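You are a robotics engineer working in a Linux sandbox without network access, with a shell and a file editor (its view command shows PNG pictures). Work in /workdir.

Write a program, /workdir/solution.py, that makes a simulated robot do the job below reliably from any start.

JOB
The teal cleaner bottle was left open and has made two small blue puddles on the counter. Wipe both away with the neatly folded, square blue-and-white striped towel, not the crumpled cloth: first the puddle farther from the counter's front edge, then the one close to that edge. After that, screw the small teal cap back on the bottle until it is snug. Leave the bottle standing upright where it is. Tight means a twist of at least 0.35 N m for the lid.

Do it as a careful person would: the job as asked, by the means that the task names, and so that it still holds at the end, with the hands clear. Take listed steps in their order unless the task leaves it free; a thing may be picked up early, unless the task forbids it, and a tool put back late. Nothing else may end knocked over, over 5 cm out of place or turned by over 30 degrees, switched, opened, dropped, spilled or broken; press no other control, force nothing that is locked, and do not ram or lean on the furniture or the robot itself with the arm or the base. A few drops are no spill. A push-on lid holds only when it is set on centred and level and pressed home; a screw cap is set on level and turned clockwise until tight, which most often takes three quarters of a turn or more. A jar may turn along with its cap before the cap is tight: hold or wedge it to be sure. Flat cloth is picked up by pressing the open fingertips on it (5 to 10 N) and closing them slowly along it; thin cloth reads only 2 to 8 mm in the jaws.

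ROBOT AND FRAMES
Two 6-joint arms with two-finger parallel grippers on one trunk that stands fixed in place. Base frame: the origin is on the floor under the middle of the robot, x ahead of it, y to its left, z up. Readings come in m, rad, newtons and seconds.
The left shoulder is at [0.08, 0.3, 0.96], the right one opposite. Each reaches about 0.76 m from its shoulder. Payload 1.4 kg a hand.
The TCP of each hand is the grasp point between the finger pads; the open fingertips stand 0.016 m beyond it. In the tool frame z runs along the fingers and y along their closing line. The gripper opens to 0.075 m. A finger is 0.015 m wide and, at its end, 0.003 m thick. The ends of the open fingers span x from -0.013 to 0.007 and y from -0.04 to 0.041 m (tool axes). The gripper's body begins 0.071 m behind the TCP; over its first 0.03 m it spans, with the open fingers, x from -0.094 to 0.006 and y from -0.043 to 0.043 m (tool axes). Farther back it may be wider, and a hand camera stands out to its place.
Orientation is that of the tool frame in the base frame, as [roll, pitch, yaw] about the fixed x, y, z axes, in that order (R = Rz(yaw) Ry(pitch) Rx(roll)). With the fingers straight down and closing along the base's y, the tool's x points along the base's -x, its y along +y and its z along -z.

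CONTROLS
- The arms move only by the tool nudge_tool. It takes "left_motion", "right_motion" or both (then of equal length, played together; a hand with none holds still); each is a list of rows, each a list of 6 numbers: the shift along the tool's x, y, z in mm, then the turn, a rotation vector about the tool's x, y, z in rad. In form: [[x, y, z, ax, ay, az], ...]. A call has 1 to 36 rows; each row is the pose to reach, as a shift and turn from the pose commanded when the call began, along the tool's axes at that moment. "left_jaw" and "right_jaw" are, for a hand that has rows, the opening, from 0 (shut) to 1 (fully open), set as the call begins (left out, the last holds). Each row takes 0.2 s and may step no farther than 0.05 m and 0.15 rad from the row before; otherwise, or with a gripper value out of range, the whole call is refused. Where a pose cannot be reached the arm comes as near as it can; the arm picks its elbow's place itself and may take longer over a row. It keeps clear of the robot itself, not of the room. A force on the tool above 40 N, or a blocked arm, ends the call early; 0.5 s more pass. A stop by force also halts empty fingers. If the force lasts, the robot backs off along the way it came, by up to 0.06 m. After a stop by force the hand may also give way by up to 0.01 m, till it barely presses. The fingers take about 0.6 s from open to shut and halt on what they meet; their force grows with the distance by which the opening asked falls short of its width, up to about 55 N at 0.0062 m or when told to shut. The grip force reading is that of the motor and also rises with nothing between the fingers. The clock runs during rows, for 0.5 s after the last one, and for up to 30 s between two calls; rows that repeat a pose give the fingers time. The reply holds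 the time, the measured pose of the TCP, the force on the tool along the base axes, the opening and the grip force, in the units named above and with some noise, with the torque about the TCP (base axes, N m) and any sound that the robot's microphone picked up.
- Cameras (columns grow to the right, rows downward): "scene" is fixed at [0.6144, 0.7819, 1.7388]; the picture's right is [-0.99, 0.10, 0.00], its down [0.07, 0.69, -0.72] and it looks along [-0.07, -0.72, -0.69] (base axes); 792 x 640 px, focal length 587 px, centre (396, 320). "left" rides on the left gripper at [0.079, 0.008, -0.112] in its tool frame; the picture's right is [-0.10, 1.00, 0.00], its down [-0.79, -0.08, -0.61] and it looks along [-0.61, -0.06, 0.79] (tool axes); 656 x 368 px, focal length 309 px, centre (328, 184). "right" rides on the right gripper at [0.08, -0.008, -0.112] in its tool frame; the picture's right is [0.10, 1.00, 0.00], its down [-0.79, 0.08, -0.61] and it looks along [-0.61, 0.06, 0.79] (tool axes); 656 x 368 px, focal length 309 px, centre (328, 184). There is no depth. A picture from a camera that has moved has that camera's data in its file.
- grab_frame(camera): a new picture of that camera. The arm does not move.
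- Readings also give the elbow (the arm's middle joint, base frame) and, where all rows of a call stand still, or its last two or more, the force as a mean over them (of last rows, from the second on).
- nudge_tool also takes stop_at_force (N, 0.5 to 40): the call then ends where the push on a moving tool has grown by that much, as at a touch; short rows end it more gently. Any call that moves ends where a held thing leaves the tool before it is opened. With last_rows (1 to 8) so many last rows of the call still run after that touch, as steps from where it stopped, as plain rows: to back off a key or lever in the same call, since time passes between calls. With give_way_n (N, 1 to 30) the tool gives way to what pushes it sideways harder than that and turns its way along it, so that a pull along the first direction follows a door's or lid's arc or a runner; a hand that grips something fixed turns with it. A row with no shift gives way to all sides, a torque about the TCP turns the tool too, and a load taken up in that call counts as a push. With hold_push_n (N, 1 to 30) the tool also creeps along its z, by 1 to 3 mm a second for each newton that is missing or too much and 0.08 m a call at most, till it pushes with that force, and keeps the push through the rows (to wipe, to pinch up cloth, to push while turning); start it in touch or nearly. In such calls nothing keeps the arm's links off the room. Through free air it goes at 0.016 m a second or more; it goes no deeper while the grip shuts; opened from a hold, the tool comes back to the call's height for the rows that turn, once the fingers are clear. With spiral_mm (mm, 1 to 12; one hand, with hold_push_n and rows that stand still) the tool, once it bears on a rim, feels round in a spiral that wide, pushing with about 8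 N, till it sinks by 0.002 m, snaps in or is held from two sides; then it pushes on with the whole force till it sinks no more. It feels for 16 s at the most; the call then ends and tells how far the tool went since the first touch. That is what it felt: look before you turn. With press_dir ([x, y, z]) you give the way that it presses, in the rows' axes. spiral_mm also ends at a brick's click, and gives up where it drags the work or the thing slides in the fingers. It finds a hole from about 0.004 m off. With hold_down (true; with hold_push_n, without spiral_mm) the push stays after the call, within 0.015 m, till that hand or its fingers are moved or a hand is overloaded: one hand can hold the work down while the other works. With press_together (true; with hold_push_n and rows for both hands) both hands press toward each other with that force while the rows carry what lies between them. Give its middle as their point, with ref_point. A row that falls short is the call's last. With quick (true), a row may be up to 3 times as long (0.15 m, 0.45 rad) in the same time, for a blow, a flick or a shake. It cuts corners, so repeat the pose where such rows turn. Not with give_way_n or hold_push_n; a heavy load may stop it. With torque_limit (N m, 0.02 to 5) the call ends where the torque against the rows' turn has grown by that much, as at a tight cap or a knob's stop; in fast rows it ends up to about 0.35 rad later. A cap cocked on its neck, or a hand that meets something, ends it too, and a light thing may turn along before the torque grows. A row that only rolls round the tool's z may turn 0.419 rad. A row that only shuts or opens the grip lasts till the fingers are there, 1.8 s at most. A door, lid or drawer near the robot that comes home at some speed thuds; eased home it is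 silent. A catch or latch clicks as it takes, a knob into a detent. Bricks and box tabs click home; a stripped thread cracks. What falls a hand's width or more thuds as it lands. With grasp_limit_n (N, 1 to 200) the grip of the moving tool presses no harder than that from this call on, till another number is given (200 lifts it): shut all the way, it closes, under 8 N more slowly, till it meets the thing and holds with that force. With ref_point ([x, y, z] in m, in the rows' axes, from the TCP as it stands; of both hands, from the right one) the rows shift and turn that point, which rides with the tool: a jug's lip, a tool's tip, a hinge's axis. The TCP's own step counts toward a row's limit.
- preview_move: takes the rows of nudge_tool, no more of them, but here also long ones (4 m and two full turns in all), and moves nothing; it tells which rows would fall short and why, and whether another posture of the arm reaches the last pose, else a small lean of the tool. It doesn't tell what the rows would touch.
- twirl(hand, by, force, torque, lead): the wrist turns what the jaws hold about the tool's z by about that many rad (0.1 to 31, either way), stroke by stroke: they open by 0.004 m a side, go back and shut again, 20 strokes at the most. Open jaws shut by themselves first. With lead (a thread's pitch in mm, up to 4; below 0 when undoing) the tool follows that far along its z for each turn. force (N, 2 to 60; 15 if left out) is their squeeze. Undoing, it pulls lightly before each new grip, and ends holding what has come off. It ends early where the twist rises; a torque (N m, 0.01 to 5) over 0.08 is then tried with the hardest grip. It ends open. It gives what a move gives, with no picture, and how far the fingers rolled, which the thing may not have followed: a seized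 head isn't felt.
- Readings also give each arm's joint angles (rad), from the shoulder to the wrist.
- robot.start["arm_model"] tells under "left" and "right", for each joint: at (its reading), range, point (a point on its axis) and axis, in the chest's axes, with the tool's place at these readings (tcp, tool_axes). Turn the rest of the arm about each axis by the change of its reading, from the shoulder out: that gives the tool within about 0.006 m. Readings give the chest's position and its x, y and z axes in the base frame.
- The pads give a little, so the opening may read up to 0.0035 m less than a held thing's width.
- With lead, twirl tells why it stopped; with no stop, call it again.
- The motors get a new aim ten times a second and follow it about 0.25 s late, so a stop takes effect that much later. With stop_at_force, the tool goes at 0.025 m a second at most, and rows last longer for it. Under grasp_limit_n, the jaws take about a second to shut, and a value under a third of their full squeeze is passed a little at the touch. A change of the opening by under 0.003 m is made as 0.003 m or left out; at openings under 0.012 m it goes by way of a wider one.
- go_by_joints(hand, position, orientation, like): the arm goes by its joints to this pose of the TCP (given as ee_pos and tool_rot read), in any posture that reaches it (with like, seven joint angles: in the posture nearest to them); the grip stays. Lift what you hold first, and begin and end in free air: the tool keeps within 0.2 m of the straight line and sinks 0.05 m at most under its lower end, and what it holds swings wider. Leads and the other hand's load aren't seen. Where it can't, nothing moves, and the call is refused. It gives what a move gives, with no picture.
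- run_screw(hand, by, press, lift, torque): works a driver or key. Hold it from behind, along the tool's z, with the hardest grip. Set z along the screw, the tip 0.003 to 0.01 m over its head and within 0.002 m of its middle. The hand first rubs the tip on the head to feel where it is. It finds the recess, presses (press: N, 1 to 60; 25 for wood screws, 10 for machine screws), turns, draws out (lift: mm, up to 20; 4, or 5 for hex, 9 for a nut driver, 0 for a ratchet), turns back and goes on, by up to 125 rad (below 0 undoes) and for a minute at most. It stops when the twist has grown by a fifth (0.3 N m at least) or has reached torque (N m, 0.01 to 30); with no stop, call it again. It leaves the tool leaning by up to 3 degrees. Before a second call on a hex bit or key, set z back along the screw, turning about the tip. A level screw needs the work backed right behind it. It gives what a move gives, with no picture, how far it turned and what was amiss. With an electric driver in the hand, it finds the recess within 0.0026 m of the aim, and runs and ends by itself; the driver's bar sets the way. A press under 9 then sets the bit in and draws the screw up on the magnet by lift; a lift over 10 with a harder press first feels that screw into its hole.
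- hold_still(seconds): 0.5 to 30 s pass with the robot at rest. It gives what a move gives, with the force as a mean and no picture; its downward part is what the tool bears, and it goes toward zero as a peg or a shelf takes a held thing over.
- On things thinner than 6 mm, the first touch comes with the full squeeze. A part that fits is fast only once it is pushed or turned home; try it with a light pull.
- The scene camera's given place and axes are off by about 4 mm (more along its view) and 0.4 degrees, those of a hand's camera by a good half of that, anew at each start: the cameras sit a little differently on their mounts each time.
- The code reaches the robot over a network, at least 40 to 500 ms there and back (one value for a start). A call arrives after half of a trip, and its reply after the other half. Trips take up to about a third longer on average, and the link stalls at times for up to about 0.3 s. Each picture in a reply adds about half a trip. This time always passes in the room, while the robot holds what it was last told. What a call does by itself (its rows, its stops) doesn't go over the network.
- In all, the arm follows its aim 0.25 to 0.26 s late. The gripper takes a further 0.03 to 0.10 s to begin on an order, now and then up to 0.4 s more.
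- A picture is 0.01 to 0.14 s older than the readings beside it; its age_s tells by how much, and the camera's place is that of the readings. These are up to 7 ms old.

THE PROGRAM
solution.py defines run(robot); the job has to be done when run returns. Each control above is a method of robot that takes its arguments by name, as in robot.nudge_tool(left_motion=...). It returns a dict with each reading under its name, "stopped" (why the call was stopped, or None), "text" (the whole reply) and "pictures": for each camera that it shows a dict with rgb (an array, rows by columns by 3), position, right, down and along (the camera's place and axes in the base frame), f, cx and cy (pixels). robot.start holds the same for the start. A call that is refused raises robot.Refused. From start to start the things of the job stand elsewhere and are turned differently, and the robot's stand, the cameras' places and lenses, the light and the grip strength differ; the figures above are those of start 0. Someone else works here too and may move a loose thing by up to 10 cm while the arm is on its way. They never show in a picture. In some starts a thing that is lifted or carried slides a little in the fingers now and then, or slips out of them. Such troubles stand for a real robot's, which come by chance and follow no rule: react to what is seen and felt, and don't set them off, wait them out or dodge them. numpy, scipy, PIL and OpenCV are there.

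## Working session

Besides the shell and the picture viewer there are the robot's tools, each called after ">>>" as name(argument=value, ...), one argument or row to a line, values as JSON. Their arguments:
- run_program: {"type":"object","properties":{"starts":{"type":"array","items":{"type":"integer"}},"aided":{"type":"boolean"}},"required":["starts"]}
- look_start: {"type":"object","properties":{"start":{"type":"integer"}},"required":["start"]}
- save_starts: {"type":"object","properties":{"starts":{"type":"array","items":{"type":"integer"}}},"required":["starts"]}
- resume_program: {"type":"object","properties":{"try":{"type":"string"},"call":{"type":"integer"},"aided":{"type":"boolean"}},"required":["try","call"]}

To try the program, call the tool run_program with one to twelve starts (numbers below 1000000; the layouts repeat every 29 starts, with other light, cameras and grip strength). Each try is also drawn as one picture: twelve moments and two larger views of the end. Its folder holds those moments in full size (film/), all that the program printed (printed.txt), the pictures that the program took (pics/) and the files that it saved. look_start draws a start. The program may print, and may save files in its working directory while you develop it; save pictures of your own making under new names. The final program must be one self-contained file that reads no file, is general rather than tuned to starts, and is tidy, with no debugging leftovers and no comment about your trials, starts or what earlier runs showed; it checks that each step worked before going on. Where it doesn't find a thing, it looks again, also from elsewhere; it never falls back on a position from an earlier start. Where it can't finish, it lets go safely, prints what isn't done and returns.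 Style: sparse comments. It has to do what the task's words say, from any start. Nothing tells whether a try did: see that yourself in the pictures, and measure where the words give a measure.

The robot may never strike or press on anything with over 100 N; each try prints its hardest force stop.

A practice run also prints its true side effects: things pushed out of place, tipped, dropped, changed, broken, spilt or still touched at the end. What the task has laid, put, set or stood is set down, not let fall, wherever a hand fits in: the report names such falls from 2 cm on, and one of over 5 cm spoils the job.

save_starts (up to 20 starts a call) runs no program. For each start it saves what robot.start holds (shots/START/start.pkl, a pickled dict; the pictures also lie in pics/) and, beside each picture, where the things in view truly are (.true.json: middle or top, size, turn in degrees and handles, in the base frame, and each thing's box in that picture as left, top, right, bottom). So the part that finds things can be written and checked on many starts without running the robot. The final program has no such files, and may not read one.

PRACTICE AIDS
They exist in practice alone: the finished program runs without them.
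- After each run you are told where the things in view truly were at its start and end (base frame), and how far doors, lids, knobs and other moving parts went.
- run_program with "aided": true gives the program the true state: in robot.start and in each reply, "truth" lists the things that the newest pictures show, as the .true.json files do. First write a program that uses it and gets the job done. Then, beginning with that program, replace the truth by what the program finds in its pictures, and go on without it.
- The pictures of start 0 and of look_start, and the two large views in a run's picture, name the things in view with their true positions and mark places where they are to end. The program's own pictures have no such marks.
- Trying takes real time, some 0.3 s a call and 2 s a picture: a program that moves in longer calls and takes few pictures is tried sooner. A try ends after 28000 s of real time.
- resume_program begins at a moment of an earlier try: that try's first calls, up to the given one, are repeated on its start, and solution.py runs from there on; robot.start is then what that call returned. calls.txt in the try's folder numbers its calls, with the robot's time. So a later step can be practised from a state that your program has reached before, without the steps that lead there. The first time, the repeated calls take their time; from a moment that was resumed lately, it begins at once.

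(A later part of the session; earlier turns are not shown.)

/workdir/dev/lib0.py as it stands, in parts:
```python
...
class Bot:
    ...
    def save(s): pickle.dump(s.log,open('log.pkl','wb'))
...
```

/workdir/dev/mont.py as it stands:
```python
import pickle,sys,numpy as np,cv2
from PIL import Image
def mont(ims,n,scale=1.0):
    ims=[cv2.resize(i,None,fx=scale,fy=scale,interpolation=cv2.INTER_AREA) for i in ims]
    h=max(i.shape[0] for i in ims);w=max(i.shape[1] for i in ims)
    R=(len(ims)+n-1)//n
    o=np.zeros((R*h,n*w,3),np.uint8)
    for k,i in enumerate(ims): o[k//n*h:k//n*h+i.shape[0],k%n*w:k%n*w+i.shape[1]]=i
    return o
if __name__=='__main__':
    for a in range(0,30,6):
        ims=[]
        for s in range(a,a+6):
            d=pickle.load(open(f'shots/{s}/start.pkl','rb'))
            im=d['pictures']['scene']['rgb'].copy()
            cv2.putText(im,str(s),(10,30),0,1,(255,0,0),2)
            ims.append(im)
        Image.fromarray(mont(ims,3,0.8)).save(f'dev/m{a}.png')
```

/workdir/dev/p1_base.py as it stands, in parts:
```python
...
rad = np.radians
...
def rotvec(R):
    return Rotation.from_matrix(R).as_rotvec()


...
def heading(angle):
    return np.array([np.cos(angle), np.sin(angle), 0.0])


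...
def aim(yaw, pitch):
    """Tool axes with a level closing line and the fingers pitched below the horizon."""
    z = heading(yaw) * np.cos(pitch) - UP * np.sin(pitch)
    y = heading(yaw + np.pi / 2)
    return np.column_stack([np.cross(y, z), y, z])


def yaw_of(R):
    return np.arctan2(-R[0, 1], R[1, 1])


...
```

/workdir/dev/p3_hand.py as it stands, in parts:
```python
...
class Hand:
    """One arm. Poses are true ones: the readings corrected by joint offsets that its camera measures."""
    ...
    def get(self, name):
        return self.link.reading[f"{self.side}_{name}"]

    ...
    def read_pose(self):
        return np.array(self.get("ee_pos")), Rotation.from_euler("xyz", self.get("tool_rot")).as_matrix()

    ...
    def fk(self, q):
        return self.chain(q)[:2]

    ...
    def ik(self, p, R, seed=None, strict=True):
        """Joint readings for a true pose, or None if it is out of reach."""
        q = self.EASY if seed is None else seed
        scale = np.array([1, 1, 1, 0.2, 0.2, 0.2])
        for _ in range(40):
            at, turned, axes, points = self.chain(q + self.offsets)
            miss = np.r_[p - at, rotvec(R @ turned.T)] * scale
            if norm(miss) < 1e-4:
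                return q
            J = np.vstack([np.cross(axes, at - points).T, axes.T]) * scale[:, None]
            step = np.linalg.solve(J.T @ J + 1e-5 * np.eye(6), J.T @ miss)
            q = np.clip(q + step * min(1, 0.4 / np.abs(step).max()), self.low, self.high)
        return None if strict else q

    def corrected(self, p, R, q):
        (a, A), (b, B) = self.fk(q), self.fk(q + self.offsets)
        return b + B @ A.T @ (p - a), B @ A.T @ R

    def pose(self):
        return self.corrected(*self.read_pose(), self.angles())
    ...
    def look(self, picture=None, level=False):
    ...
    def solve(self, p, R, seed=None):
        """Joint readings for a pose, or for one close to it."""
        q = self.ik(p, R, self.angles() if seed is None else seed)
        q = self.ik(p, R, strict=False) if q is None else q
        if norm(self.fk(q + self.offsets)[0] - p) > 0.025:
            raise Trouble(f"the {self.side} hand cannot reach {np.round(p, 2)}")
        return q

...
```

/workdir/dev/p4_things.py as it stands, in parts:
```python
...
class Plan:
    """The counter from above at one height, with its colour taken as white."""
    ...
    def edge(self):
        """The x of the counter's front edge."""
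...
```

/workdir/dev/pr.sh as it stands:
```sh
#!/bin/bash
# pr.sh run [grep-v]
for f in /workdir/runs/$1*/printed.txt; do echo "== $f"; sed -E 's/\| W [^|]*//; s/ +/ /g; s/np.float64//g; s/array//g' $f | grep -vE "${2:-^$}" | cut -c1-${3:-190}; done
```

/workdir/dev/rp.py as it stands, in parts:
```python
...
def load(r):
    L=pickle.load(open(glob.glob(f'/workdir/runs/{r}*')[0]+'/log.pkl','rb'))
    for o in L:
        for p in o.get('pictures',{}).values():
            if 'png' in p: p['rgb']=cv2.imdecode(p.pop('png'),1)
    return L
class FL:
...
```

```bash
cd /workdir/dev; cat p6_cap.py e10.py e8.py dbg.py
```

```text
class Capping:
    """The right hand, nearly level, sets the cap on and turns it about the upright; the left holds the bottle."""

    LEVEL = rad(11)
    GRIPPED = np.array([-0.003, 0.0, -0.004])  # the cap's middle in a fresh grip, in tool axes
    WEIGHT = 2.1

    def __init__(self, room):
        self.room, self.hand, self.holder = room, room.right, room.left
        self.held, self.slant = self.GRIPPED, np.eye(3)
        self.spot = self.top = self.home = None
        self.yaw = 0.0
        self.on = self.tight = self.holding = False

    @staticmethod
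    def has_cap(hand):
        return 0.032 < hand.get("grip_width") < 0.044

    def cap_in(self, view):
        bottle = find_bottle(view)
        if bottle is not None:
            self.room.bottle = bottle
        hide_bottle(view, self.room.bottle)
        return find_cap(view)[0]

    def grasps(self, cap, hands, pitches, yaws):
        """Reachable grasps, the one with most room beside the bottle and under the camera first."""
        found = []
        for hand, pitch, yaw, opening in itertools.product(hands, pitches, yaws, (0.066, 0.053)):
            R = aim(yaw, pitch)
            p = cap - R @ self.GRIPPED
            camera = p + hand_hull(opening)[-8:] @ R.T
            under = np.maximum(self.room.edge - camera[:, 0], camera[:, 2] - COUNTER).min()
            beside = min(self.room.gaps(p + up * UP, R, opening)[1] for up in (0, 0.06))
            if under > -0.002 and beside > 0.001 and hand.reaches(p, R) and hand.reaches(p + 0.03 * UP, R):
                score = min(beside, 0.015) + 0.6 * min(under, 0.018) + 0.1 * opening - 0.003 * abs(yaw)
                found.append((score, hand, yaw, pitch, opening))
        return [grasp[1:] for grasp in sorted(found, key=lambda grasp: -grasp[0])]

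    def grasp_for(self, cap, level):
        grasps = self.grasps(cap, [self.hand], [self.LEVEL], rad(np.arange(-30, 31, 6))) if level else []
        grasps = grasps or self.grasps(cap, [self.hand, self.holder], rad([55, 46, 39]), rad(np.arange(-70, 71, 10)))
        if not grasps:
            raise Trouble("the cap cannot be reached")
        return grasps[0]

    def close_look(self, cap, hand, yaw, back, up, pitch):
        p, R = cap - back * heading(yaw) + up * UP, aim(yaw, pitch)
        while self.room.gaps(p, R, hand.get("grip_width"))[1] < (0.03 if back > 0.05 else 0.008):
            p = p + 0.005 * unit((cap - self.room.bottle[:3]) * [1, 1, 0])
        self.room.travel(hand, p, R)
        view = hand.look(level=True)
        if back > 0.05:
            bottle, share = fit_bottle(view, self.room.bottle[:3], 0.03, [self.room.bottle[3]])
            say('bottle from hand', bottle, share)
            if share > 0.35:
                self.room.bottle = bottle
        place = locate(view, cap_shape(view, STANDING_CAP), cap, 0.035 if back > 0.05 else 0.02)
        say('close look', place)
        return None if place is None else np.r_[place[:2], (place[2] + 2 * (COUNTER + CAP_H / 2)) / 3]

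    def take(self, cap, level):
        """Picks the cap off the counter; gives the hand and its pitch, or None if the cap was not where it seemed."""
        hand, yaw, pitch, opening = self.grasp_for(cap, level)
        hand.grip(opening)
        cap = self.close_look(cap, hand, yaw, 0.11, 0.11, max(pitch, rad(45)))
        if cap is None:
            return None
        other, yaw, pitch, opening = self.grasp_for(cap, level)
        say('grasp', other.side, np.degrees([yaw, pitch]), opening)
        if other is not hand:
            self.room.rest(hand)
            hand = other
        hand.grip(opening)
        cap = self.close_look(cap, hand, yaw, 0.04, 0.07, max(pitch, rad(33)))
        if cap is None:
            return None
        R = aim(yaw, pitch)
        p = cap - R @ self.GRIPPED - 0.003 * heading(yaw)
        hand.move(p + 0.04 * UP, R, step=0.02)
        hand.settle(p + 0.035 * UP, R, flat=0.002, upright=0.01, tries=2)
        hand.move(p + 0.004 * UP, R, step=0.01)
        hand.settle(p, R, flat=0.0015, upright=0.002, tries=5)
        say('at cap', (hand.pose()[0] - p) * 1e3)
        if hand.pose()[0][2] < p[2] + 0.008:
            hand.grip(0.0, 25)
        self.spot = p, R
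        say('gripped', hand.get('grip_width'))
        if not self.has_cap(hand):
            hand.grip(opening)
        hand.move(p + 0.05 * UP - 0.005 * heading(yaw), R, step=0.012)
        return hand, pitch

    def lay_down(self, hand, p, R):
        self.room.travel(hand, p + 0.04 * UP, R, step=0.025)
        hand.move(p + 0.004 * UP, R, step=0.01)
        hand.settle(p - 0.002 * UP, R, flat=0.004, upright=0.002, tries=3)
        hand.grip(0.055)
        hand.move(p + 0.06 * UP, R, step=0.015)

    def bring_forward(self, hand, pitch):
        """Sets the cap down by the edge, where the camera under a level hand hangs clear of the counter."""
        sites = [np.array([self.room.edge + 0.06, y, COUNTER + CAP_H / 2]) for y in np.arange(-0.4, 0.06, 0.02)]
        sites = [site for site in sites if norm(site[:2] - self.room.bottle[:2]) > 0.15
                 and hand.reaches(site, aim(hand.bearing(site)[0], pitch), bend=0.6)]
        if not sites:
            raise Trouble("there is no room for the cap by the edge")
        site = min(sites, key=lambda site: norm(site - hand.pose()[0]))
        R = aim(hand.bearing(site)[0], pitch)
        self.lay_down(hand, np.r_[(site - R @ self.GRIPPED)[:2], self.spot[0][2]], R)

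    def fetch(self):
        level = True
        for _ in range(5):
            for hand in (self.holder, self.hand):
                self.room.rest(hand)
            for view in self.room.lookouts((self.holder, self.hand)):
                cap = self.cap_in(view)
                say('cap', cap, self.room.bottle)
                taken = cap is not None and self.take(cap, level)
                if taken:
                    break
            else:
                raise Trouble("the cap was not found")
            hand, pitch = taken
            if self.has_cap(hand) and pitch == self.LEVEL:
                self.held, self.slant = self.GRIPPED, np.eye(3)
                return
            level = self.has_cap(hand) or not level
            if self.has_cap(hand):
                self.bring_forward(hand, pitch)
        raise Trouble("the cap could not be picked up")

    def pose(self, centre, yaw):
        R = aim(yaw, self.LEVEL) @ self.slant
        return centre - R @ self.held, R

    def centre(self):
        p, R = self.hand.pose()
        return p + R @ self.held

    def settle(self, centre, yaw, **options):
        return self.hand.settle(centre, self.pose(centre, yaw)[1], self.held, **options)

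    def headings(self, top):
        """The lowest and highest heading from which the hand can work the cap."""
        radial = self.hand.bearing(top)[0]
        yaws = [yaw for yaw in radial + rad(np.arange(-44, 45, 4))
                if self.hand.reaches(*self.pose(top + 0.025 * UP, yaw), bend=0.5)]
        if not yaws:
            raise Trouble("the bottle's top is out of reach")
        return yaws[0], yaws[-1]

    def sight(self, neck, reach, level=False):
        """Measures the cap in the fingers and the neck's top in one picture, so that their errors cancel."""
        if not self.has_cap(self.hand):
            raise Trouble("the cap slipped out of the fingers")
        view = self.hand.look(level=level)
        neck = locate(view, neck_shape(view), neck, reach)
        view.hidden[:] = 0
        p, R = self.hand.pose()
        shape = cap_shape(view, HELD_CAP)
        place = search_outline(view, shape, self.centre(), 0.015)[1]
        fit, share = fit_outline(view, shape, np.r_[place, 0, 0], np.array([0.02, 0.02, 0.02, 0.15, 0.15]))
        if share > 0.45:
            self.held = R.T @ (fit[:3] - p)
            lean = np.cross(R.T @ unit(UP + np.r_[fit[3:], 0]), self.pose(p, 0.0)[1].T @ UP)
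            if norm(lean) > rad(4):
                self.slant = self.slant @ rot(lean)
        say('sight', neck, 'held', self.held * 1e3, np.degrees(fit[3:]), round(share, 2), None if neck is None else (fit[:3] - neck) * 1e3)
        return neck

    def lower(self, neck, target):
        """Lets the cap down over the neck; False if it comes to rest on the rim."""
        for _ in range(16):
            centre = self.centre()
            height = centre[2] - neck[2]
            p, R = self.hand.fk(self.hand.sent_angles() + self.hand.offsets)
            say('  lower', (centre - target) * 1e3, round((centre - p - R @ self.held)[2] * 1e3))
            if height < SEATED + 0.006:
                return True
            if (centre - p - R @ self.held)[2] > 0.026:
                return False
            self.hand.shift(np.r_[(target - centre)[:2] * (height > 0.0265), -0.004], rows=3)
        return False

    def seat(self):
        neck = self.room.bottle[:3] + NECK_TOP * UP
        radial = self.hand.bearing(neck)[0]
        self.room.travel(self.hand, *self.pose(neck + 0.04 * UP - 0.11 * heading(radial), radial), step=0.03)
        self.room.bottle = self.bottle_pose() 
        neck = self.sight(self.room.bottle[:3] + NECK_TOP * UP, 0.04, level=True)
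        if neck is None:
            raise Trouble("the bottle's neck was not found")
        self.yaw = self.headings(neck)[1]
        for yaw in (radial, self.yaw):
            self.hand.move(*self.pose(neck + 0.05 * UP, yaw), step=0.025)
        for depth, side in ((0, 0), (0, 0), (2, 0), (-2, 0), (0, 2), (0, -2), (4, 0), (-4, 0)):
            for _ in range(3):
                self.settle(neck + 0.038 * UP, self.yaw, flat=0.002, upright=0.004, tries=4)
                seen = self.sight(neck, 0.02)
                if seen is None:
                    raise Trouble("the bottle's neck was lost from view")
                moved, neck = norm(seen - neck), seen
                if moved < 0.004:
                    break
            target = neck + 0.001 * rot(UP * self.yaw) @ [depth, side, 0]
            self.settle(target + 0.034 * UP, self.yaw, flat=0.0007, upright=0.004, tries=5)
            if self.lower(neck, target):
                self.top, self.on = np.r_[self.centre()[:2], neck[2] + SEATED], True
                if self.home is None:
                    self.home = self.room.bottle, self.top
                return
            self.hand.move(*self.pose(neck + 0.042 * UP, self.yaw), step=0.012)
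        raise Trouble("the cap would not go over the neck")

    def bottle_pose(self, turn=0.0, spread=0.3):
        """The bottle's foot and yaw; of the two yaws that look alike, the one nearer to what is expected."""
        expected = self.room.bottle[3] + turn
        best = (None, 0.0)
        for source in (self.room.scene, lambda: self.room.overlook(self.holder, self.room.bottle)):
            view = source()
            fit = fit_bottle(view, self.room.bottle[:3], 0.035, expected + np.arange(-spread, spread + 0.01, 0.3), self.on)
            if fit[1] < 0.3 and not self.on:
                fit = find_bottle(view), 0.4
            say('bottle', fit[0], None if fit[0] is None else np.degrees(fit[0][3]), fit[1])
            if fit[0] is not None and fit[1] > best[1]:
                best = fit
            if best[1] > 0.55:
                break
        if best[1] < 0.3:
            raise Trouble("the bottle was lost from view")
        return np.r_[best[0][:3], expected + wrap(best[0][3] - expected, np.pi)]

    def twist(self, yaw, push=0.0):
        """Swings the hand about the bottle's axis to this heading."""
        path, q = [], None
        for step in np.linspace(self.yaw, yaw, int(abs(yaw - self.yaw) / 0.09) + 2):
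            q = self.hand.solve(*self.pose(self.top, step), q)
            path.append(self.hand.load(q, push))
        self.yaw = yaw
        return self.hand.send(self.hand.spaced(path))

    def release(self):
        self.yaw = yaw_of(self.hand.pose()[1] @ self.slant.T)
        self.twist(self.yaw)
        self.hand.grip(0.068)
        self.held, self.slant = self.GRIPPED, np.eye(3)

    def regrip(self, yaw):
        if self.has_cap(self.hand):
            self.release()
        self.twist(yaw)
        view = self.hand.look()
        top = locate(view, cap_shape(view, SCREWED_CAP), self.top, 0.015, least=0.2)
        say('regrip', top, self.top)
        if top is not None and abs(top[2] - self.top[2]) < 0.008:
            self.top = top
        self.settle(self.top, yaw, flat=0.0015, upright=0.002, tries=5)
        self.hand.grip(0.0, 45)
        if not self.has_cap(self.hand):
            raise Trouble("the fingers missed the cap on the bottle")

    def hold_pose(self, foot, yaw, back=0.015, up=0.0, pitch=LEVEL):
        return np.r_[foot[:2], COUNTER + 0.1 + up] - back * heading(yaw), aim(yaw, pitch)

    def hold_site(self, bottle):
        """The nearest pose of the bottle in which the left hand can take it by its narrow side."""
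        for shift in np.arange(0, 0.35, 0.01):
            foot = bottle[:3] - shift * heading(self.holder.bearing(bottle)[0])
            foot[0] = max(foot[0], min(bottle[0], self.room.edge + 0.08))
            yaws = self.holder.bearing(foot)[0] + rad(np.arange(-24, 9, 4))
            yaws = [yaw for yaw in yaws if self.holder.reaches(*self.hold_pose(foot, yaw), bend=0.55)]
            if len(yaws) > 2:
                middle = (yaws[0] + yaws[-1]) / 2
                off = wrap(bottle[3] - middle, np.pi)
                room = (yaws[-1] - yaws[0]) / 2
                return np.r_[foot, bottle[3] - off + np.clip(off, -room, room)]
        raise Trouble("the left hand cannot get at the bottle")

    def carry(self, top, turn):
        """Lifts the bottle just clear of the counter by its cap and sets it down with its top there, turned."""
        hand, start, yaw = self.hand, self.top, self.yaw
        q = hand.solve(*self.pose(start + 0.008 * UP, yaw))
        before, floor = hand.look(), self.centre()[2]
        for lift in np.arange(1.5, 5.2, 0.6):
            hand.send(hand.spaced([hand.load(q, -lift)] * 3))
            if self.centre()[2] > floor + 0.007:
                break
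        after = hand.look()
        say('lifted', lift, (self.centre()[2] - floor) * 1e3, (before.teal ^ after.teal).sum() / before.teal.sum())
        n = int(max(norm(top - start) / 0.02, abs(turn) / 0.18)) + 1
        raised = 0.012
        for k in range(n):
            path = []
            for share in (k + np.arange(1, 4) / 3) / n:
                q = hand.solve(*self.pose(start + (top - start) * share + raised * UP, yaw + turn * share), q)
                path.append(hand.load(q, -self.WEIGHT))
            self.top, self.yaw = start + (top - start) * share, yaw + turn * share
            if hand.send(hand.spaced(path)) or not self.has_cap(hand):
                raise Trouble("the bottle slipped while it was moved")
            raised += 0.5 * (floor + 0.011 - self.centre()[2])
            hand.look(); say('  carry', (self.centre()[2] - floor) * 1e3, raised * 1e3)
        q = hand.solve(*self.pose(top, self.yaw), q)
        hand.send(hand.spaced([hand.load(q, push) for push in np.linspace(-self.WEIGHT, 1.5, 10)], step=0.01))
        self.room.bottle = self.room.bottle + np.r_[(top - start)[:2], 0, turn]

    def move_bottle(self, top, turn):
        for _ in range(3):
            (low, high), (end_low, end_high) = self.headings(self.top), self.headings(top)
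            part = np.clip(turn, end_low - high, end_high - low)
            first, last = max(low, end_low - part), min(high, end_high - part)
            if not (self.has_cap(self.hand) and first - 0.05 < self.yaw < last + 0.05):
                self.regrip((first + last) / 2)
            self.carry(top, part)
            turn -= part
            if abs(turn) < rad(4):
                return

    def holdable(self):
        off = self.hold_site(self.room.bottle) - self.room.bottle
        return norm(off[:2]) < 0.015 and abs(off[3]) < rad(6)

    def run_down(self):
        """Turns the cap one-handed until the bottle can be held as it stands or hangs safely on the thread."""
        engaged = 0.0
        for stroke in range(6):
            if self.holdable() or engaged > rad(80):
                return
            low, high = self.headings(self.top)
            if stroke:
                self.regrip(high)
            sweep, yaw = self.yaw - low, self.room.bottle[3]
            self.twist(low, push=3.5)
            self.twist(low)
            self.room.bottle = self.bottle_pose(-sweep / 2, 0.9)
            engaged += sweep + self.room.bottle[3] - yaw
            say('engaged', np.degrees([sweep, engaged]), (self.centre() - self.top) * 1e3)

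    def hold(self):
        holder, bottle = self.holder, self.room.bottle
        radial = holder.bearing(bottle)[0]
        yaw = radial + np.clip(wrap(bottle[3] - radial, np.pi), rad(-26), rad(10))
        holder.grip(JAW_SPAN)
        seen = False
        for back, up, pitch in ((0.22, 0.06, 25), (0.16, 0.03, 14)):
            self.room.travel(holder, *self.hold_pose(bottle, yaw, back, up, rad(pitch)))
            fit, share = fit_bottle(holder.look(level=True), bottle[:3], 0.035, [bottle[3]], capped=True)
            say('left sees', fit, share)
            if share > 0.3:
                bottle, seen = np.r_[fit[:3], bottle[3]], True
        if not seen:
            raise Trouble("the left hand does not see the bottle")
        p, R = self.hold_pose(bottle, yaw, 0.085)
        holder.move(p, R, step=0.02)
        holder.settle(p, R, flat=0.0015, upright=0.006, tries=4)
        self.holding = True
        holder.shift(0.07 * heading(yaw), rows=8)
        width = holder.grip(0.0, 25)
        say('left grip', width, (holder.pose()[0] - self.hold_pose(bottle, yaw)[0]) * 1e3)
        if not 0.052 < width < 0.066:
            raise Trouble("the left hand did not get hold of the bottle")
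        return yaw

    def unhold(self):
        if self.holding:
            self.holder.grip(JAW_SPAN)
            yaw = yaw_of(self.holder.pose()[1])
            self.holder.shift(-0.11 * heading(yaw) + 0.015 * UP, rows=9)
            self.room.bottle[3] += wrap(yaw - self.room.bottle[3], np.pi)
            self.holding = False

    def tighten(self, held_from):
        for stroke in range(12):
            low, high = self.headings(self.top)
            low = max(low, held_from + rad(42))
            if stroke:
                self.regrip(high)
            twists = np.zeros(2)
            while self.yaw > low + 0.03:
                self.twist(max(low, self.yaw - (0.15 if twists[0] < 0.28 else 0.05)), push=2.0)
                twists = np.array([self.hand.get("ft_torque")[2], -self.holder.get("ft_torque")[2]])
                self.hand.look(); say('  twist', round(np.degrees(self.yaw)), twists, round(np.degrees(yaw_of(self.hand.pose()[1]) - self.yaw), 1))
                if twists[0] > 0.7 and twists[1] > 0.45 or twists[0] > 0.95:
                    self.tight = True
                    self.yaw = yaw_of(self.hand.pose()[1] @ self.slant.T)
                    self.twist(self.yaw)
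                    return
        raise Trouble("the cap did not get tight")

    def screw(self):
        self.run_down()
        if not self.holdable():
            way = self.hold_site(self.room.bottle) - self.room.bottle
            say('site', way[:2], np.degrees(way[3]))
            self.move_bottle(self.top + np.r_[way[:2], 0], way[3])
        high = self.headings(self.top)[1]
        if self.yaw < high - 0.1:
            self.regrip(high)
        self.tighten(self.hold())
        self.unhold()

    def put_back(self):
        bottle, top = self.home
        turn = bottle[3] - self.room.bottle[3]
        say('back', (top - self.top) * 1e3, np.degrees(turn))
        if norm((top - self.top)[:2]) > 0.012 or abs(turn) > rad(10):
            self.move_bottle(np.r_[top[:2], self.top[2]], turn)

    def withdraw(self):
        self.release()
        self.hand.shift(-0.09 * heading(self.yaw), rows=7)


def run(robot):
    room=Room(robot);room.survey();say('edge',room.edge,room.bottle)
    c=Capping(room);c.fetch();c.seat();c.screw();c.put_back();c.withdraw()
    room.rest(room.left);room.rest(room.right);room.scene();say('end')
def run(robot):
    room=Room(robot);room.survey();say('edge',room.edge,room.bottle)
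    w=Wiping(room);P=w.find_puddles();say('puddles',P);w.look()
    for p in P: w.wipe(p)
    w.put_back();room.rest(room.left);room.scene();say('end')


# ---- development wrapper ----
import pickle, traceback, time
np.set_printoptions(precision=4, suppress=True, linewidth=200)
LOG = []
class Spy:
    def __init__(s, robot):
        s._r = robot; s.start = robot.start; s.Refused = robot.Refused; LOG.append(robot.start)
    def __getattr__(s, name):
        def f(**k):
            o = getattr(s._r, name)(**k); o2 = dict(o); o2['call'] = (name, k); LOG.append(o2)
            if o.get('stopped'): print(f'  <{len(LOG)-1}> STOP', o['stopped'])
            for l in o['text'].split('\n'):
                if l and not l.startswith(('left_', 'right_', 'time', 'chest', 'taken', 'stopped', 'stops so', 'truth')) and 'joints allow' not in l: print(f'  <{len(LOG)-1}> TEXT', l[:200])
            return o
        return f
def TR(name):
    for o in LOG[::-1]:
        for x in o.get('truth', []):
            if x['name'] == name: return x
def say(*a):
    s = ''
    if 'truth' in LOG[-1]:
        b, c = TR('cleaner bottle'), TR('lid')
        w = TR('folded tea towel')
        s = f"| W {w['centre'][:2]} {w['yaw']} | B {b['centre']} {b['yaw']} {b['tilt']} C {c['centre']} {c['yaw']} {c['tilt']}"
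    print(f'<{len(LOG)-1}>', *a, s)
_run = run
def run(robot):
    try: _run(Spy(robot))
    finally:
        for o in LOG:
            for p in o.get('pictures', {}).values():
                if o is not LOG[0]: p['png'] = cv2.imencode('.png', p.pop('rgb'))[1]
        pickle.dump(LOG, open('log.pkl', 'wb'))
```

```bash
cd /workdir/dev; cat rp.py pm.py kin.py; ./pr.sh 017 'lower|sight' 230 | tail -50; tail -15 /workdir/runs/017*/calls.txt | cut -c1-250
```

```text
# replay helper: views with corrected camera from a log
import pickle,sys,glob,time
from PIL import Image
exec(open('/workdir/dev/p1_base.py').read()+open('/workdir/dev/p2_view.py').read()+open('/workdir/dev/p3_hand.py').read()+open('/workdir/dev/p4_things.py').read())
from mont import mont
np.set_printoptions(precision=4,suppress=True,linewidth=200)
def load(r):
    L=pickle.load(open(glob.glob(f'/workdir/runs/{r}*')[0]+'/log.pkl','rb'))
    for o in L:
        for p in o.get('pictures',{}).values():
            if 'png' in p: p['rgb']=cv2.imdecode(p.pop('png'),1)
    return L
class FL:
    def __init__(s,r): s.reading=r
def views(L,side,offsets=None,model=None):
    link=FL(model or L[0]);h=Hand(link,side)
    if offsets is not None: h.offsets=rad(np.array(offsets,float))
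    for i,o in enumerate(L):
        if side+'_ee_pos' in o: link.reading=o
        if side in o.get('pictures',{}): yield i,h,h.look(o['pictures'][side])
def draw(v,uvs,S=4,W=80):
    c=np.vstack(uvs).mean(0).astype(int);im=np.pad(v.rgb,((W*2,W*2),(W*2,W*2),(0,0)))[c[1]+W:c[1]+3*W,c[0]+W:c[0]+3*W]
    im=cv2.resize((255*(im/255)**0.7).astype(np.uint8),None,fx=S,fy=S,interpolation=cv2.INTER_CUBIC)
    for uv in uvs:
        for p in uv: cv2.circle(im,tuple(np.round((p-c+W+0.5)*S-0.5).astype(int).tolist()),1,(255,0,0),-1)
    return im
import sys,glob,numpy as np,cv2
from PIL import Image
from mont import mont
# pm.py run cam cols scale [first last]
run=glob.glob(f'/workdir/runs/{sys.argv[1]}*')[0]
fs=sorted(glob.glob(f'{run}/pics/*{sys.argv[2]}*.png'))
if len(sys.argv)>5: fs=[f for f in fs if int(sys.argv[5])<=int(f.split('/')[-1].split('_')[0])<=int(sys.argv[6])]
ims=[]
for f in fs:
    im=np.array(Image.open(f).convert('RGB'));cv2.putText(im,f.split('/')[-1][:-4],(5,25),0,0.8,(255,0,0),2);ims.append(im)
Image.fromarray(mont(ims,int(sys.argv[3]),float(sys.argv[4]))).save('/workdir/dev/v.png')
import numpy as np, pickle, json
from scipy.spatial.transform import Rotation as Rot
class Arm:
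    def __init__(s,m,chest=np.array([0,0,0.96])):
        k=[0,1,3,4,5,6]
        s.at=np.array(m['at'])[k]; s.ax=np.array(m['axis'])[k]; s.ax/=np.linalg.norm(s.ax,axis=1)[:,None]
        s.pt=np.array(m['point'])[k]+chest; s.rng=np.array(m['range'])[k]
        s.p0=np.array(m['tcp'])+chest; s.R0=Rot.from_matrix(np.array(m['tool_axes']).T).as_matrix()
    def fk(s,q,full=False):
        R=np.eye(3);t=np.zeros(3);A=[];P=[]
        Rs=Rot.from_rotvec(s.ax*(q-s.at)[:,None]).as_matrix()
        for i in range(6):
            A.append(R@s.ax[i]);P.append(R@s.pt[i]+t)
            t=t+R@(s.pt[i]-Rs[i]@s.pt[i]);R=R@Rs[i]
        p=R@s.p0+t
        if full: return p,R@s.R0,np.array(A),np.array(P)
        return p,R@s.R0
    def ik(s,p,R,q0=None,it=60):
        q=s.at.copy() if q0 is None else q0.copy()
        for _ in range(it):
            pp,RR,A,P=s.fk(q,True)
            e=np.r_[p-pp,0.2*Rot.from_matrix(R@RR.T).as_rotvec()]
            if np.linalg.norm(e)<1e-4:break
            J=np.vstack([np.cross(A,pp-P).T,0.2*A.T])
            dq=np.linalg.solve(J.T@J+1e-4*np.eye(6),J.T@e)
            dq*=min(1,0.4/np.abs(dq).max())
            q=np.clip(q+dq,s.rng[:,0],s.rng[:,1])
        return q,np.linalg.norm(e)
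def tool(yaw,pitch,roll=0):
    z=np.array([np.cos(yaw)*np.cos(pitch),np.sin(yaw)*np.cos(pitch),-np.sin(pitch)])
    y=np.array([-np.sin(yaw),np.cos(yaw),0]);x=np.cross(y,z)
    return np.c_[x,y,z]@Rot.from_rotvec([0,0,roll]).as_matrix()
def truth(s):
    return {x['name']:x for x in json.load(open(f'/workdir/shots/{s}/pics/000_scene.true.json'))['things']}
def start(s): return pickle.load(open(f'/workdir/shots/{s}/start.pkl','rb'))
<69> bottle from hand [ 0.6196 -0.2902 0.9159 2.5069] 0.5254237288135594 | B [0.627, -0.282, 1.038] 148.0 0 C [0.55, -0.08, 0.926] -90.0 0
<69> close look [ 0.5496 -0.0859 0.9234] | B [0.627, -0.282, 1.038] 148.0 0 C [0.55, -0.08, 0.926] -90.0 0
<69> grasp right [ 0. 55.] 0.066 | B [0.627, -0.282, 1.038] 148.0 0 C [0.55, -0.08, 0.926] -90.0 0
<72> close look [ 0.5469 -0.0875 0.9239] | B [0.627, -0.282, 1.038] 148.0 0 C [0.55, -0.08, 0.926] -90.0 0
<80> at cap [0.3109 0.6786 8.5046] | B [0.627, -0.282, 1.038] 148.0 0 C [0.55, -0.08, 0.926] -90.0 0
<80> gripped 0.066 | B [0.627, -0.282, 1.038] 148.0 0 C [0.55, -0.08, 0.926] -90.0 0
<85> cap [ 0.5369 -0.0635 0.926 ] [ 0.6192 -0.2739 0.92 2.5535] | B [0.627, -0.282, 1.038] 148.0 0 C [0.55, -0.08, 0.926] -90.0 0
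<88> bottle from hand [ 0.62 -0.2903 0.9151 2.551 ] 0.65 | B [0.627, -0.282, 1.038] 148.0 0 C [0.55, -0.08, 0.926] -90.0 0
<88> close look [ 0.5488 -0.0856 0.9236] | B [0.627, -0.282, 1.038] 148.0 0 C [0.55, -0.08, 0.926] -90.0 0
<88> grasp right [ 0. 11.] 0.066 | B [0.627, -0.282, 1.038] 148.0 0 C [0.55, -0.08, 0.926] -90.0 0
<91> close look [ 0.5478 -0.0885 0.9259] | B [0.627, -0.282, 1.038] 148.0 0 C [0.55, -0.08, 0.926] -90.0 0
<96> at cap [-0.2198 -0.1215 1.9883] | B [0.627, -0.282, 1.038] 148.0 0 C [0.55, -0.08, 0.926] -90.0 0
<97> gripped 0.0382 | B [0.627, -0.282, 1.038] 148.0 0 C [0.55, -0.081, 0.926] -90.0 0
<100> bottle [ 0.6189 -0.2739 0.9198 2.5732] 147.43325637729853 0.7727272727272727 | B [0.627, -0.282, 1.038] 148.0 0 C [0.516, -0.283, 1.178] -89.0 2
<141> bottle [ 0.6105 -0.2678 0.91 2.024 ] 115.96587032940528 0.6923076923076923 | B [0.624, -0.279, 1.038] 117.0 0 C [0.625, -0.28, 1.156] -133.0 0
<141> engaged [87.9146 56.4473] [ 0.8124 2.167 -1.0336] | B [0.624, -0.279, 1.038] 117.0 0 C [0.625, -0.28, 1.156] -133.0 0
<145> regrip [ 0.6164 -0.2863 1.1586] [ 0.6162 -0.2904 1.1587] | B [0.624, -0.279, 1.038] 118.0 0 C [0.624, -0.279, 1.156] -133.0 0
<150> bottle [ 0.6098 -0.2665 0.913 1.2961] 74.25995683327704 0.7419354838709677 | B [0.622, -0.277, 1.038] 78.0 0 C [0.622, -0.277, 1.156] 140.0 0
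<150> engaged [ 88. 102.7413] [-1.7117 -0.0664 0.1253] | B [0.622, -0.277, 1.038] 78.0 0 C [0.622, -0.277, 1.156] 140.0 0
<150> site [-0.0279 0.0287] 51.87306800787182 | B [0.622, -0.277, 1.038] 78.0 0 C [0.622, -0.277, 1.156] 140.0 0
<158> lifted 4.5 8.123351310738158 0.12242638011647937 | B [0.625, -0.277, 1.044] 78.0 1 C [0.626, -0.276, 1.161] 140.0 1
<160> carry 2.503025693793237 16.24848715310333 | B [0.619, -0.27, 1.039] 86.0 2 C [0.622, -0.269, 1.156] 148.0 2
<162> carry 2.7836958737221806 20.35663921624219 | B [0.612, -0.266, 1.039] 95.0 3 C [0.617, -0.264, 1.156] 157.0 3
<164> carry 3.2216870337549164 24.24579569936468 | B [0.605, -0.261, 1.039] 104.0 4 C [0.612, -0.259, 1.156] 166.0 4
<166> carry 3.4712250522073163 28.010183173260973 | B [0.599, -0.256, 1.039] 112.0 4 C [0.607, -0.254, 1.156] 174.0 4
<168> carry 5.470729213657766 30.77481856643204 | B [0.593, -0.252, 1.041] 121.0 5 C [0.602, -0.251, 1.158] -177.0 5
<170> carry 9.885323456140682 31.332156838361644 | B [0.59, -0.249, 1.046] 129.0 4 C [0.598, -0.247, 1.163] -169.0 4
<175> regrip [ 0.5835 -0.2583 1.1572] [ 0.5885 -0.2575 1.1586] | B [0.592, -0.251, 1.038] 130.0 0 C [0.592, -0.251, 1.155] -168.0 0
<184> left sees [ 0.6031 -0.2488 0.916 2.2159] 0.5081967213114754 | B [0.591, -0.251, 1.038] 130.0 0 C [0.591, -0.251, 1.155] -168.0 0
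<186> left sees [ 0.6021 -0.2471 0.9156 2.2299] 0.48333333333333334 | B [0.591, -0.251, 1.038] 130.0 0 C [0.591, -0.251, 1.155] -168.0 0
 <191> STOP stopped in row 8 (left hand): the arm was blocked (hand on something outside); the commanded pose is now the measured one
 <192> STOP stopped in row 4 (left hand): the held thing left the tool; the commanded pose is now the measured one
<192> left grip 0.0104 [-24.3256 37.7529 -57.8452] | B [0.596, -0.257, 1.039] 121.0 1 C [0.594, -0.255, 1.156] -169.0 1
Traceback (most recent call last):
 File "solution.py", line 1343, in run
 try: _run(Spy(robot))
 ~~~~^^^^^^^^^^^^
 File "solution.py", line 1311, in run
 c=Capping(room);c.fetch();c.seat();c.screw();c.put_back();c.withdraw()
 ~~~~~~~^^
 File "solution.py", line 1294, in screw
 self.tighten(self.hold())
 ~~~~~~~~~^^
 File "solution.py", line 1256, in hold
 raise Trouble("the left hand did not get hold of the bottle")
<run_path>.Trouble: the left hand did not get hold of the bottle
178 296.4 s nudge_tool
179 297.9 s nudge_tool
180 299.5 s nudge_tool
181 302.2 s nudge_tool
182 304.0 s nudge_tool
183 308.0 s nudge_tool
184 308.3 s grab_frame
185 310.4 s nudge_tool
186 310.6 s grab_frame
187 312.8 s nudge_tool
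188 314.4 s nudge_tool
189 315.9 s nudge_tool
190 317.4 s nudge_tool
191 320.3 s nudge_tool
192 324.0 s nudge_tool
```

```bash
cd /workdir/dev; cat > t10.py <<'E'
from rp import *
L=load('017')
link=FL(L[0]);h=Hand(link,'left');r=Hand(link,'right')
for i in range(182,len(L)):
    o=L[i]
    if 'left_ee_pos' not in o: continue
    link.reading=o
    p,R=h.read_pose()
    k=o['call'][1]
    rows=k.get('left_motion')
    print(i,o['call'][0],p,np.degrees(yaw_of(R)).round(1),np.degrees(np.arcsin(-R[2,2])).round(1),np.array(o['left_joint angles']),o['left_ft_force'],o['left_grip_width'],o['right_ee_pos'],np.degrees(yaw_of(r.read_pose()[1])).round(1))
    if rows: print('    ',len(rows),np.array(rows[-1]))
print(L[191]['text']); print(np.array(L[191]['call'][1]['left_motion']))
E
python3 t10.py; python3 pm.py 017 left 2 1 184 192; ls /workdir/runs/017*/ /workdir/runs/017*/film
```

```text
182 nudge_tool [0.2333 0.298  1.0188] -0.7 81.5 [ 0.005 -0.328  0.     1.927  1.395  1.564 -0.003] [-0.1, 0.8, -0.3] 0.0749 [0.5852, -0.2524, 1.1627] 49.3
     5 [ 0.  0. -0.  0. -0.  0.]
183 nudge_tool [ 0.447  -0.055   1.0675] -53.9 26.9 [ 0.677  0.239  0.     1.571  0.244  1.332 -0.115] [-4.2, 2.5, -1.2] 0.0749 [0.5852, -0.2525, 1.1627] 49.3
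     16 [-223.2853 -355.2222  -12.9427    0.569    -0.8827    0.7935]
185 nudge_tool [ 0.5039 -0.1172  1.04  ] -54.3 15.5 [ 0.693  0.494  0.     1.497 -0.141  1.325 -0.068] [-5.4, 4.9, -1.0] 0.0749 [0.5852, -0.2525, 1.1627] 49.3
     5 [-10.686    9.432   87.5471   0.0038  -0.1969  -0.0023]
187 nudge_tool [ 0.5454 -0.177   1.0112] -54.7 12.5 [ 0.724  0.801  0.     1.161 -0.166  1.344 -0.045] [-6.5, 7.5, -1.7] 0.0749 [0.5852, -0.2525, 1.1627] 49.3
     6 [ 9.2605  0.7595 78.7147  0.0011 -0.0548  0.0008]
188 nudge_tool [ 0.5484 -0.1817  1.0136] -54.8 11.7 [ 0.728  0.819  0.     1.127 -0.166  1.347 -0.045] [-4.9, 6.1, 0.0] 0.0749 [0.5852, -0.2526, 1.1627] 49.3
     4 [ 0.3005 -1.0938  4.0544 -0.      0.      0.0001]
189 nudge_tool [ 0.5477 -0.1824  1.0129] -54.8 11.7 [ 0.73   0.819  0.     1.131 -0.171  1.349 -0.045] [0.7, -0.7, 1.1] 0.0749 [0.5852, -0.2526, 1.1627] 49.3
     4 [ 3.084  -0.8106 -0.9972  0.      0.      0.    ]
190 nudge_tool [ 0.5475 -0.1808  1.0081] -54.7 11.8 [ 0.728  0.819  0.     1.15  -0.187  1.349 -0.045] [7.2, -7.0, 2.3] 0.0749 [0.5852, -0.2525, 1.1627] 49.3
     4 [ 2.6339  0.1626 -1.252   0.      0.     -0.    ]
191 nudge_tool [ 0.5646 -0.1979  0.952 ] -53.7 26.4 [ 0.733  1.257  0.     0.323  0.461  1.363 -0.042] [-3.9, 3.5, 3.9] 0.0749 [0.5852, -0.2527, 1.1621] 49.3
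     8 [206.2623 -10.4599  53.2555   0.017    0.4657  -0.0938]
192 nudge_tool [ 0.563  -0.1991  0.9524] -53.8 26.4 [ 0.735  1.286  0.     0.264  0.494  1.363 -0.04 ] [-2.0, 1.9, 1.2] 0.0104 [0.5878, -0.2557, 1.163] 48.5
     5 [ 0. -0. -0. -0. -0.  0.]
time: 320.3
left_ee_pos: [0.5646, -0.1979, 0.952]
left_tool_rot: [-3.014, 1.106, 2.318]
left_ft_force: [-3.9, 3.5, 3.9]
left_ft_torque: [0.33, 0.25, 0.04]
left_grip_width: 0.0749
left_gripper_force: 0.1
left_joint angles: [0.733, 1.257, 0.0, 0.323, 0.461, 1.363, -0.042]
left_elbow: [0.2621, 0.119, 1.0409]
right_ee_pos: [0.5852, -0.2527, 1.1621]
right_tool_rot: [2.995, 1.407, -2.426]
right_ft_force: [0.1, -0.3, -1.3]
right_ft_torque: [-0.05, -0.04, -0.06]
right_grip_width: 0.0382
right_gripper_force: 39.8
right_joint angles: [-0.169, 0.356, 0.0, 1.265, 0.262, 0.559, -0.243]
right_elbow: [0.1699, -0.3191, 1.2069]
left joints allow a turn about the tool's z of: [1.92, -0.175]
chest position: [0.0, 0.0001, 0.96]
chest axes: [[1.0, -0.0001, 0.0], [0.0001, 1.0, 0.0], [0.0, 0.0, 1.0]]
stops so far: 1
stopped in row 8 (left hand): the arm was blocked (hand on something outside); the commanded pose is now the measured one
[[ 22.42     0.677   14.7989   0.0024   0.058   -0.013 ]
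 [ 46.1414   0.7678  27.468    0.0047   0.116   -0.0256]
 [ 71.0046   0.2771  37.8923   0.007    0.1741  -0.0378]
 [ 96.8406  -0.7866  45.9695   0.0091   0.2323  -0.0497]
 [123.4718  -2.4104  51.611    0.0112   0.2905  -0.0613]
 [150.7137  -4.578   54.7426   0.0132   0.3489  -0.0725]
 [178.3757  -7.2691  55.3053   0.0152   0.4073  -0.0833]
 [206.2623 -10.4599  53.2555   0.017    0.4657  -0.0938]]
/workdir/runs/017_start12/:
calls.txt
film
film.png
log.pkl
pics
printed.txt
solution.py

/workdir/runs/017_start12/film:
00_0s.png
01_12s.png
02_35s.png
03_53s.png
04_76s.png
05_93s.png
06_124s.png
07_152s.png
08_181s.png
09_226s.png
10_262s.png
11_324s.pngTraceback (most recent call last):
  File "/workdir/dev/pm.py", line 11, in <module>
    Image.fromarray(mont(ims,int(sys.argv[3]),float(sys.argv[4]))).save('/workdir/dev/v.png')
                    ~~~~^^^^^^^^^^^^^^^^^^^^^^^^^^^^^^^^^^^^^^^^^
  File "/workdir/dev/mont.py", line 5, in mont
    h=max(i.shape[0] for i in ims);w=max(i.shape[1] for i in ims)
ValueError: max() iterable argument is empty
```

```bash
cd /workdir/dev; python3 - <<'E'
s=open('p3_hand.py').read()
old=s[s.index("            J = np.vstack([np.cross(axes, at - points).T, axes.T]) * scale[:, None]\n"):s.index("        return None if strict else q")]
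new='''            J = np.vstack([np.cross(axes, at - points).T, axes.T]) * scale[:, None]
            step = np.linalg.solve(J.T @ J + 1e-5 * np.eye(6), J.T @ miss)
            barred = (q <= self.low) & (step < 0) | (q >= self.high) & (step > 0)
            if barred.any():
                J = J * ~barred
                step = np.linalg.solve(J.T @ J + 1e-5 * np.eye(6), J.T @ miss)
            if np.abs(step).max() < 1e-4:
                break
            q = np.clip(q + step * min(1, 0.4 / np.abs(step).max()), self.low, self.high)
'''
s=s.replace(old,new)
open('p3_hand.py','w').write(s)
E
cat > t10.py <<'E'
from rp import *
L=load('017')
link=FL(L[0]);h=Hand(link,'left');r=Hand(link,'right')
for d in np.arange(0.66,0.80,0.01):
    p=np.r_[h.shoulder,1.014]+d*heading(-0.9);R=aim(-0.9,rad(11))
    q=h.ik(p,R,strict=False);a,A=h.fk(q)
    print(round(d,2),q,(a-p)*1e3,np.degrees(rotvec(A@R.T)))
ims=[]
link=FL(L[0]);h=Hand(link,'right')
for i,o in enumerate(L[:100]):
    if 'right_ee_pos' in o: link.reading=o
    if 'right' in o.get('pictures',{}):
        v=h.look(o['pictures']['right'],level=True)
        P=Plan(v);print(i,v.pos,P.edge())
        if i in(69,72,88,91): ims.append(v.rgb)
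Image.fromarray(mont(ims,2,1)).save('v.png')
E
python3 t10.py
```

```text
0.66 [ 0.9001  0.6885  1.3662 -0.2919  1.5709 -0.0001] [-0.0402  0.0222 -0.0223] [-0.0006 -0.0007 -0.0001]
0.67 [ 0.9001  0.73    1.2955 -0.2629  1.5709 -0.0001] [-0.0455  0.0312 -0.0241] [-0.0007 -0.0008 -0.0001]
0.68 [ 0.9001  0.7736  1.2203 -0.2311  1.5709 -0.0001] [-0.0597  0.0531 -0.0283] [-0.0009 -0.0009 -0.0001]
0.69 [ 0.9     0.8202  1.1381 -0.1956  1.5708 -0.0001] [-0.0002  0.0002 -0.0001] [-0. -0.  0.]
0.7 [ 0.9     0.8701  1.0488 -0.1562  1.5708 -0.0001] [-0.0005  0.0007 -0.0003] [-0.0001 -0.0001  0.    ]
0.71 [ 0.9     0.925   0.9489 -0.1112  1.5708 -0.0001] [-0.0019  0.0023 -0.0009] [-0.0002 -0.0002 -0.    ]
0.72 [ 0.9     0.9873  0.8333 -0.0579  1.5708 -0.0001] [-0.0165  0.0208 -0.0077] [-0.0008 -0.0006 -0.    ]
0.73 [ 0.9     1.0637  0.6886  0.0105  1.5708 -0.0001] [-0.0009  0.0011 -0.0004] [-0.0002 -0.0001  0.    ]
0.74 [ 0.9     1.1761  0.4698  0.1168  1.5709 -0.0001] [-0.0437  0.0551 -0.0201] [-0.0025 -0.002   0.    ]
0.75 [ 0.9     1.2702  0.3     0.1772  1.5709 -0.0001] [-2.5665  3.234  -1.1486] [-0.6906 -0.5483  0.0002]
0.76 [ 0.9     1.2835  0.3     0.1421  1.5709 -0.0001] [-6.5404  8.2412 -2.7779] [-1.6687 -1.3247  0.0005]
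0.77 [ 0.9     1.2962  0.3     0.1087  1.5709 -0.0001] [-10.74    13.5331  -4.3305] [-2.5964 -2.0612  0.0007]
0.78 [ 0.9     1.3081  0.3     0.0774  1.5709 -0.0001] [-15.1628  19.106   -5.7986] [-3.4667 -2.752   0.0011]
0.79 [ 0.9001  1.3194  0.3     0.0479  1.5709 -0.0001] [-19.7814  24.9257  -7.1914] [-4.2842 -3.401   0.0014]
0.8 [ 0.9001  1.3299  0.3     0.0205  1.5709 -0.0001] [-24.5911  30.9864  -8.5008] [-5.0426 -4.003   0.0017]
0 [ 0.3128 -0.3175  1.0025] 0.33300233868762463
12 [ 0.2886 -0.0745  1.0608] None
15 [ 0.3799 -0.0936  1.0448] None
31 [ 0.2941 -0.0758  1.0852] 0.4593467510950557
34 [ 0.3775 -0.0943  1.0446] None
50 [ 0.2889 -0.0747  1.0606] None
53 [ 0.3805 -0.0942  1.0447] None
69 [ 0.2953 -0.0743  1.0849] 0.45926754253359625
72 [ 0.3764 -0.0954  1.0442] None
88 [ 0.2881 -0.0759  1.0605] None
91 [ 0.3704 -0.094   0.9942] None
```

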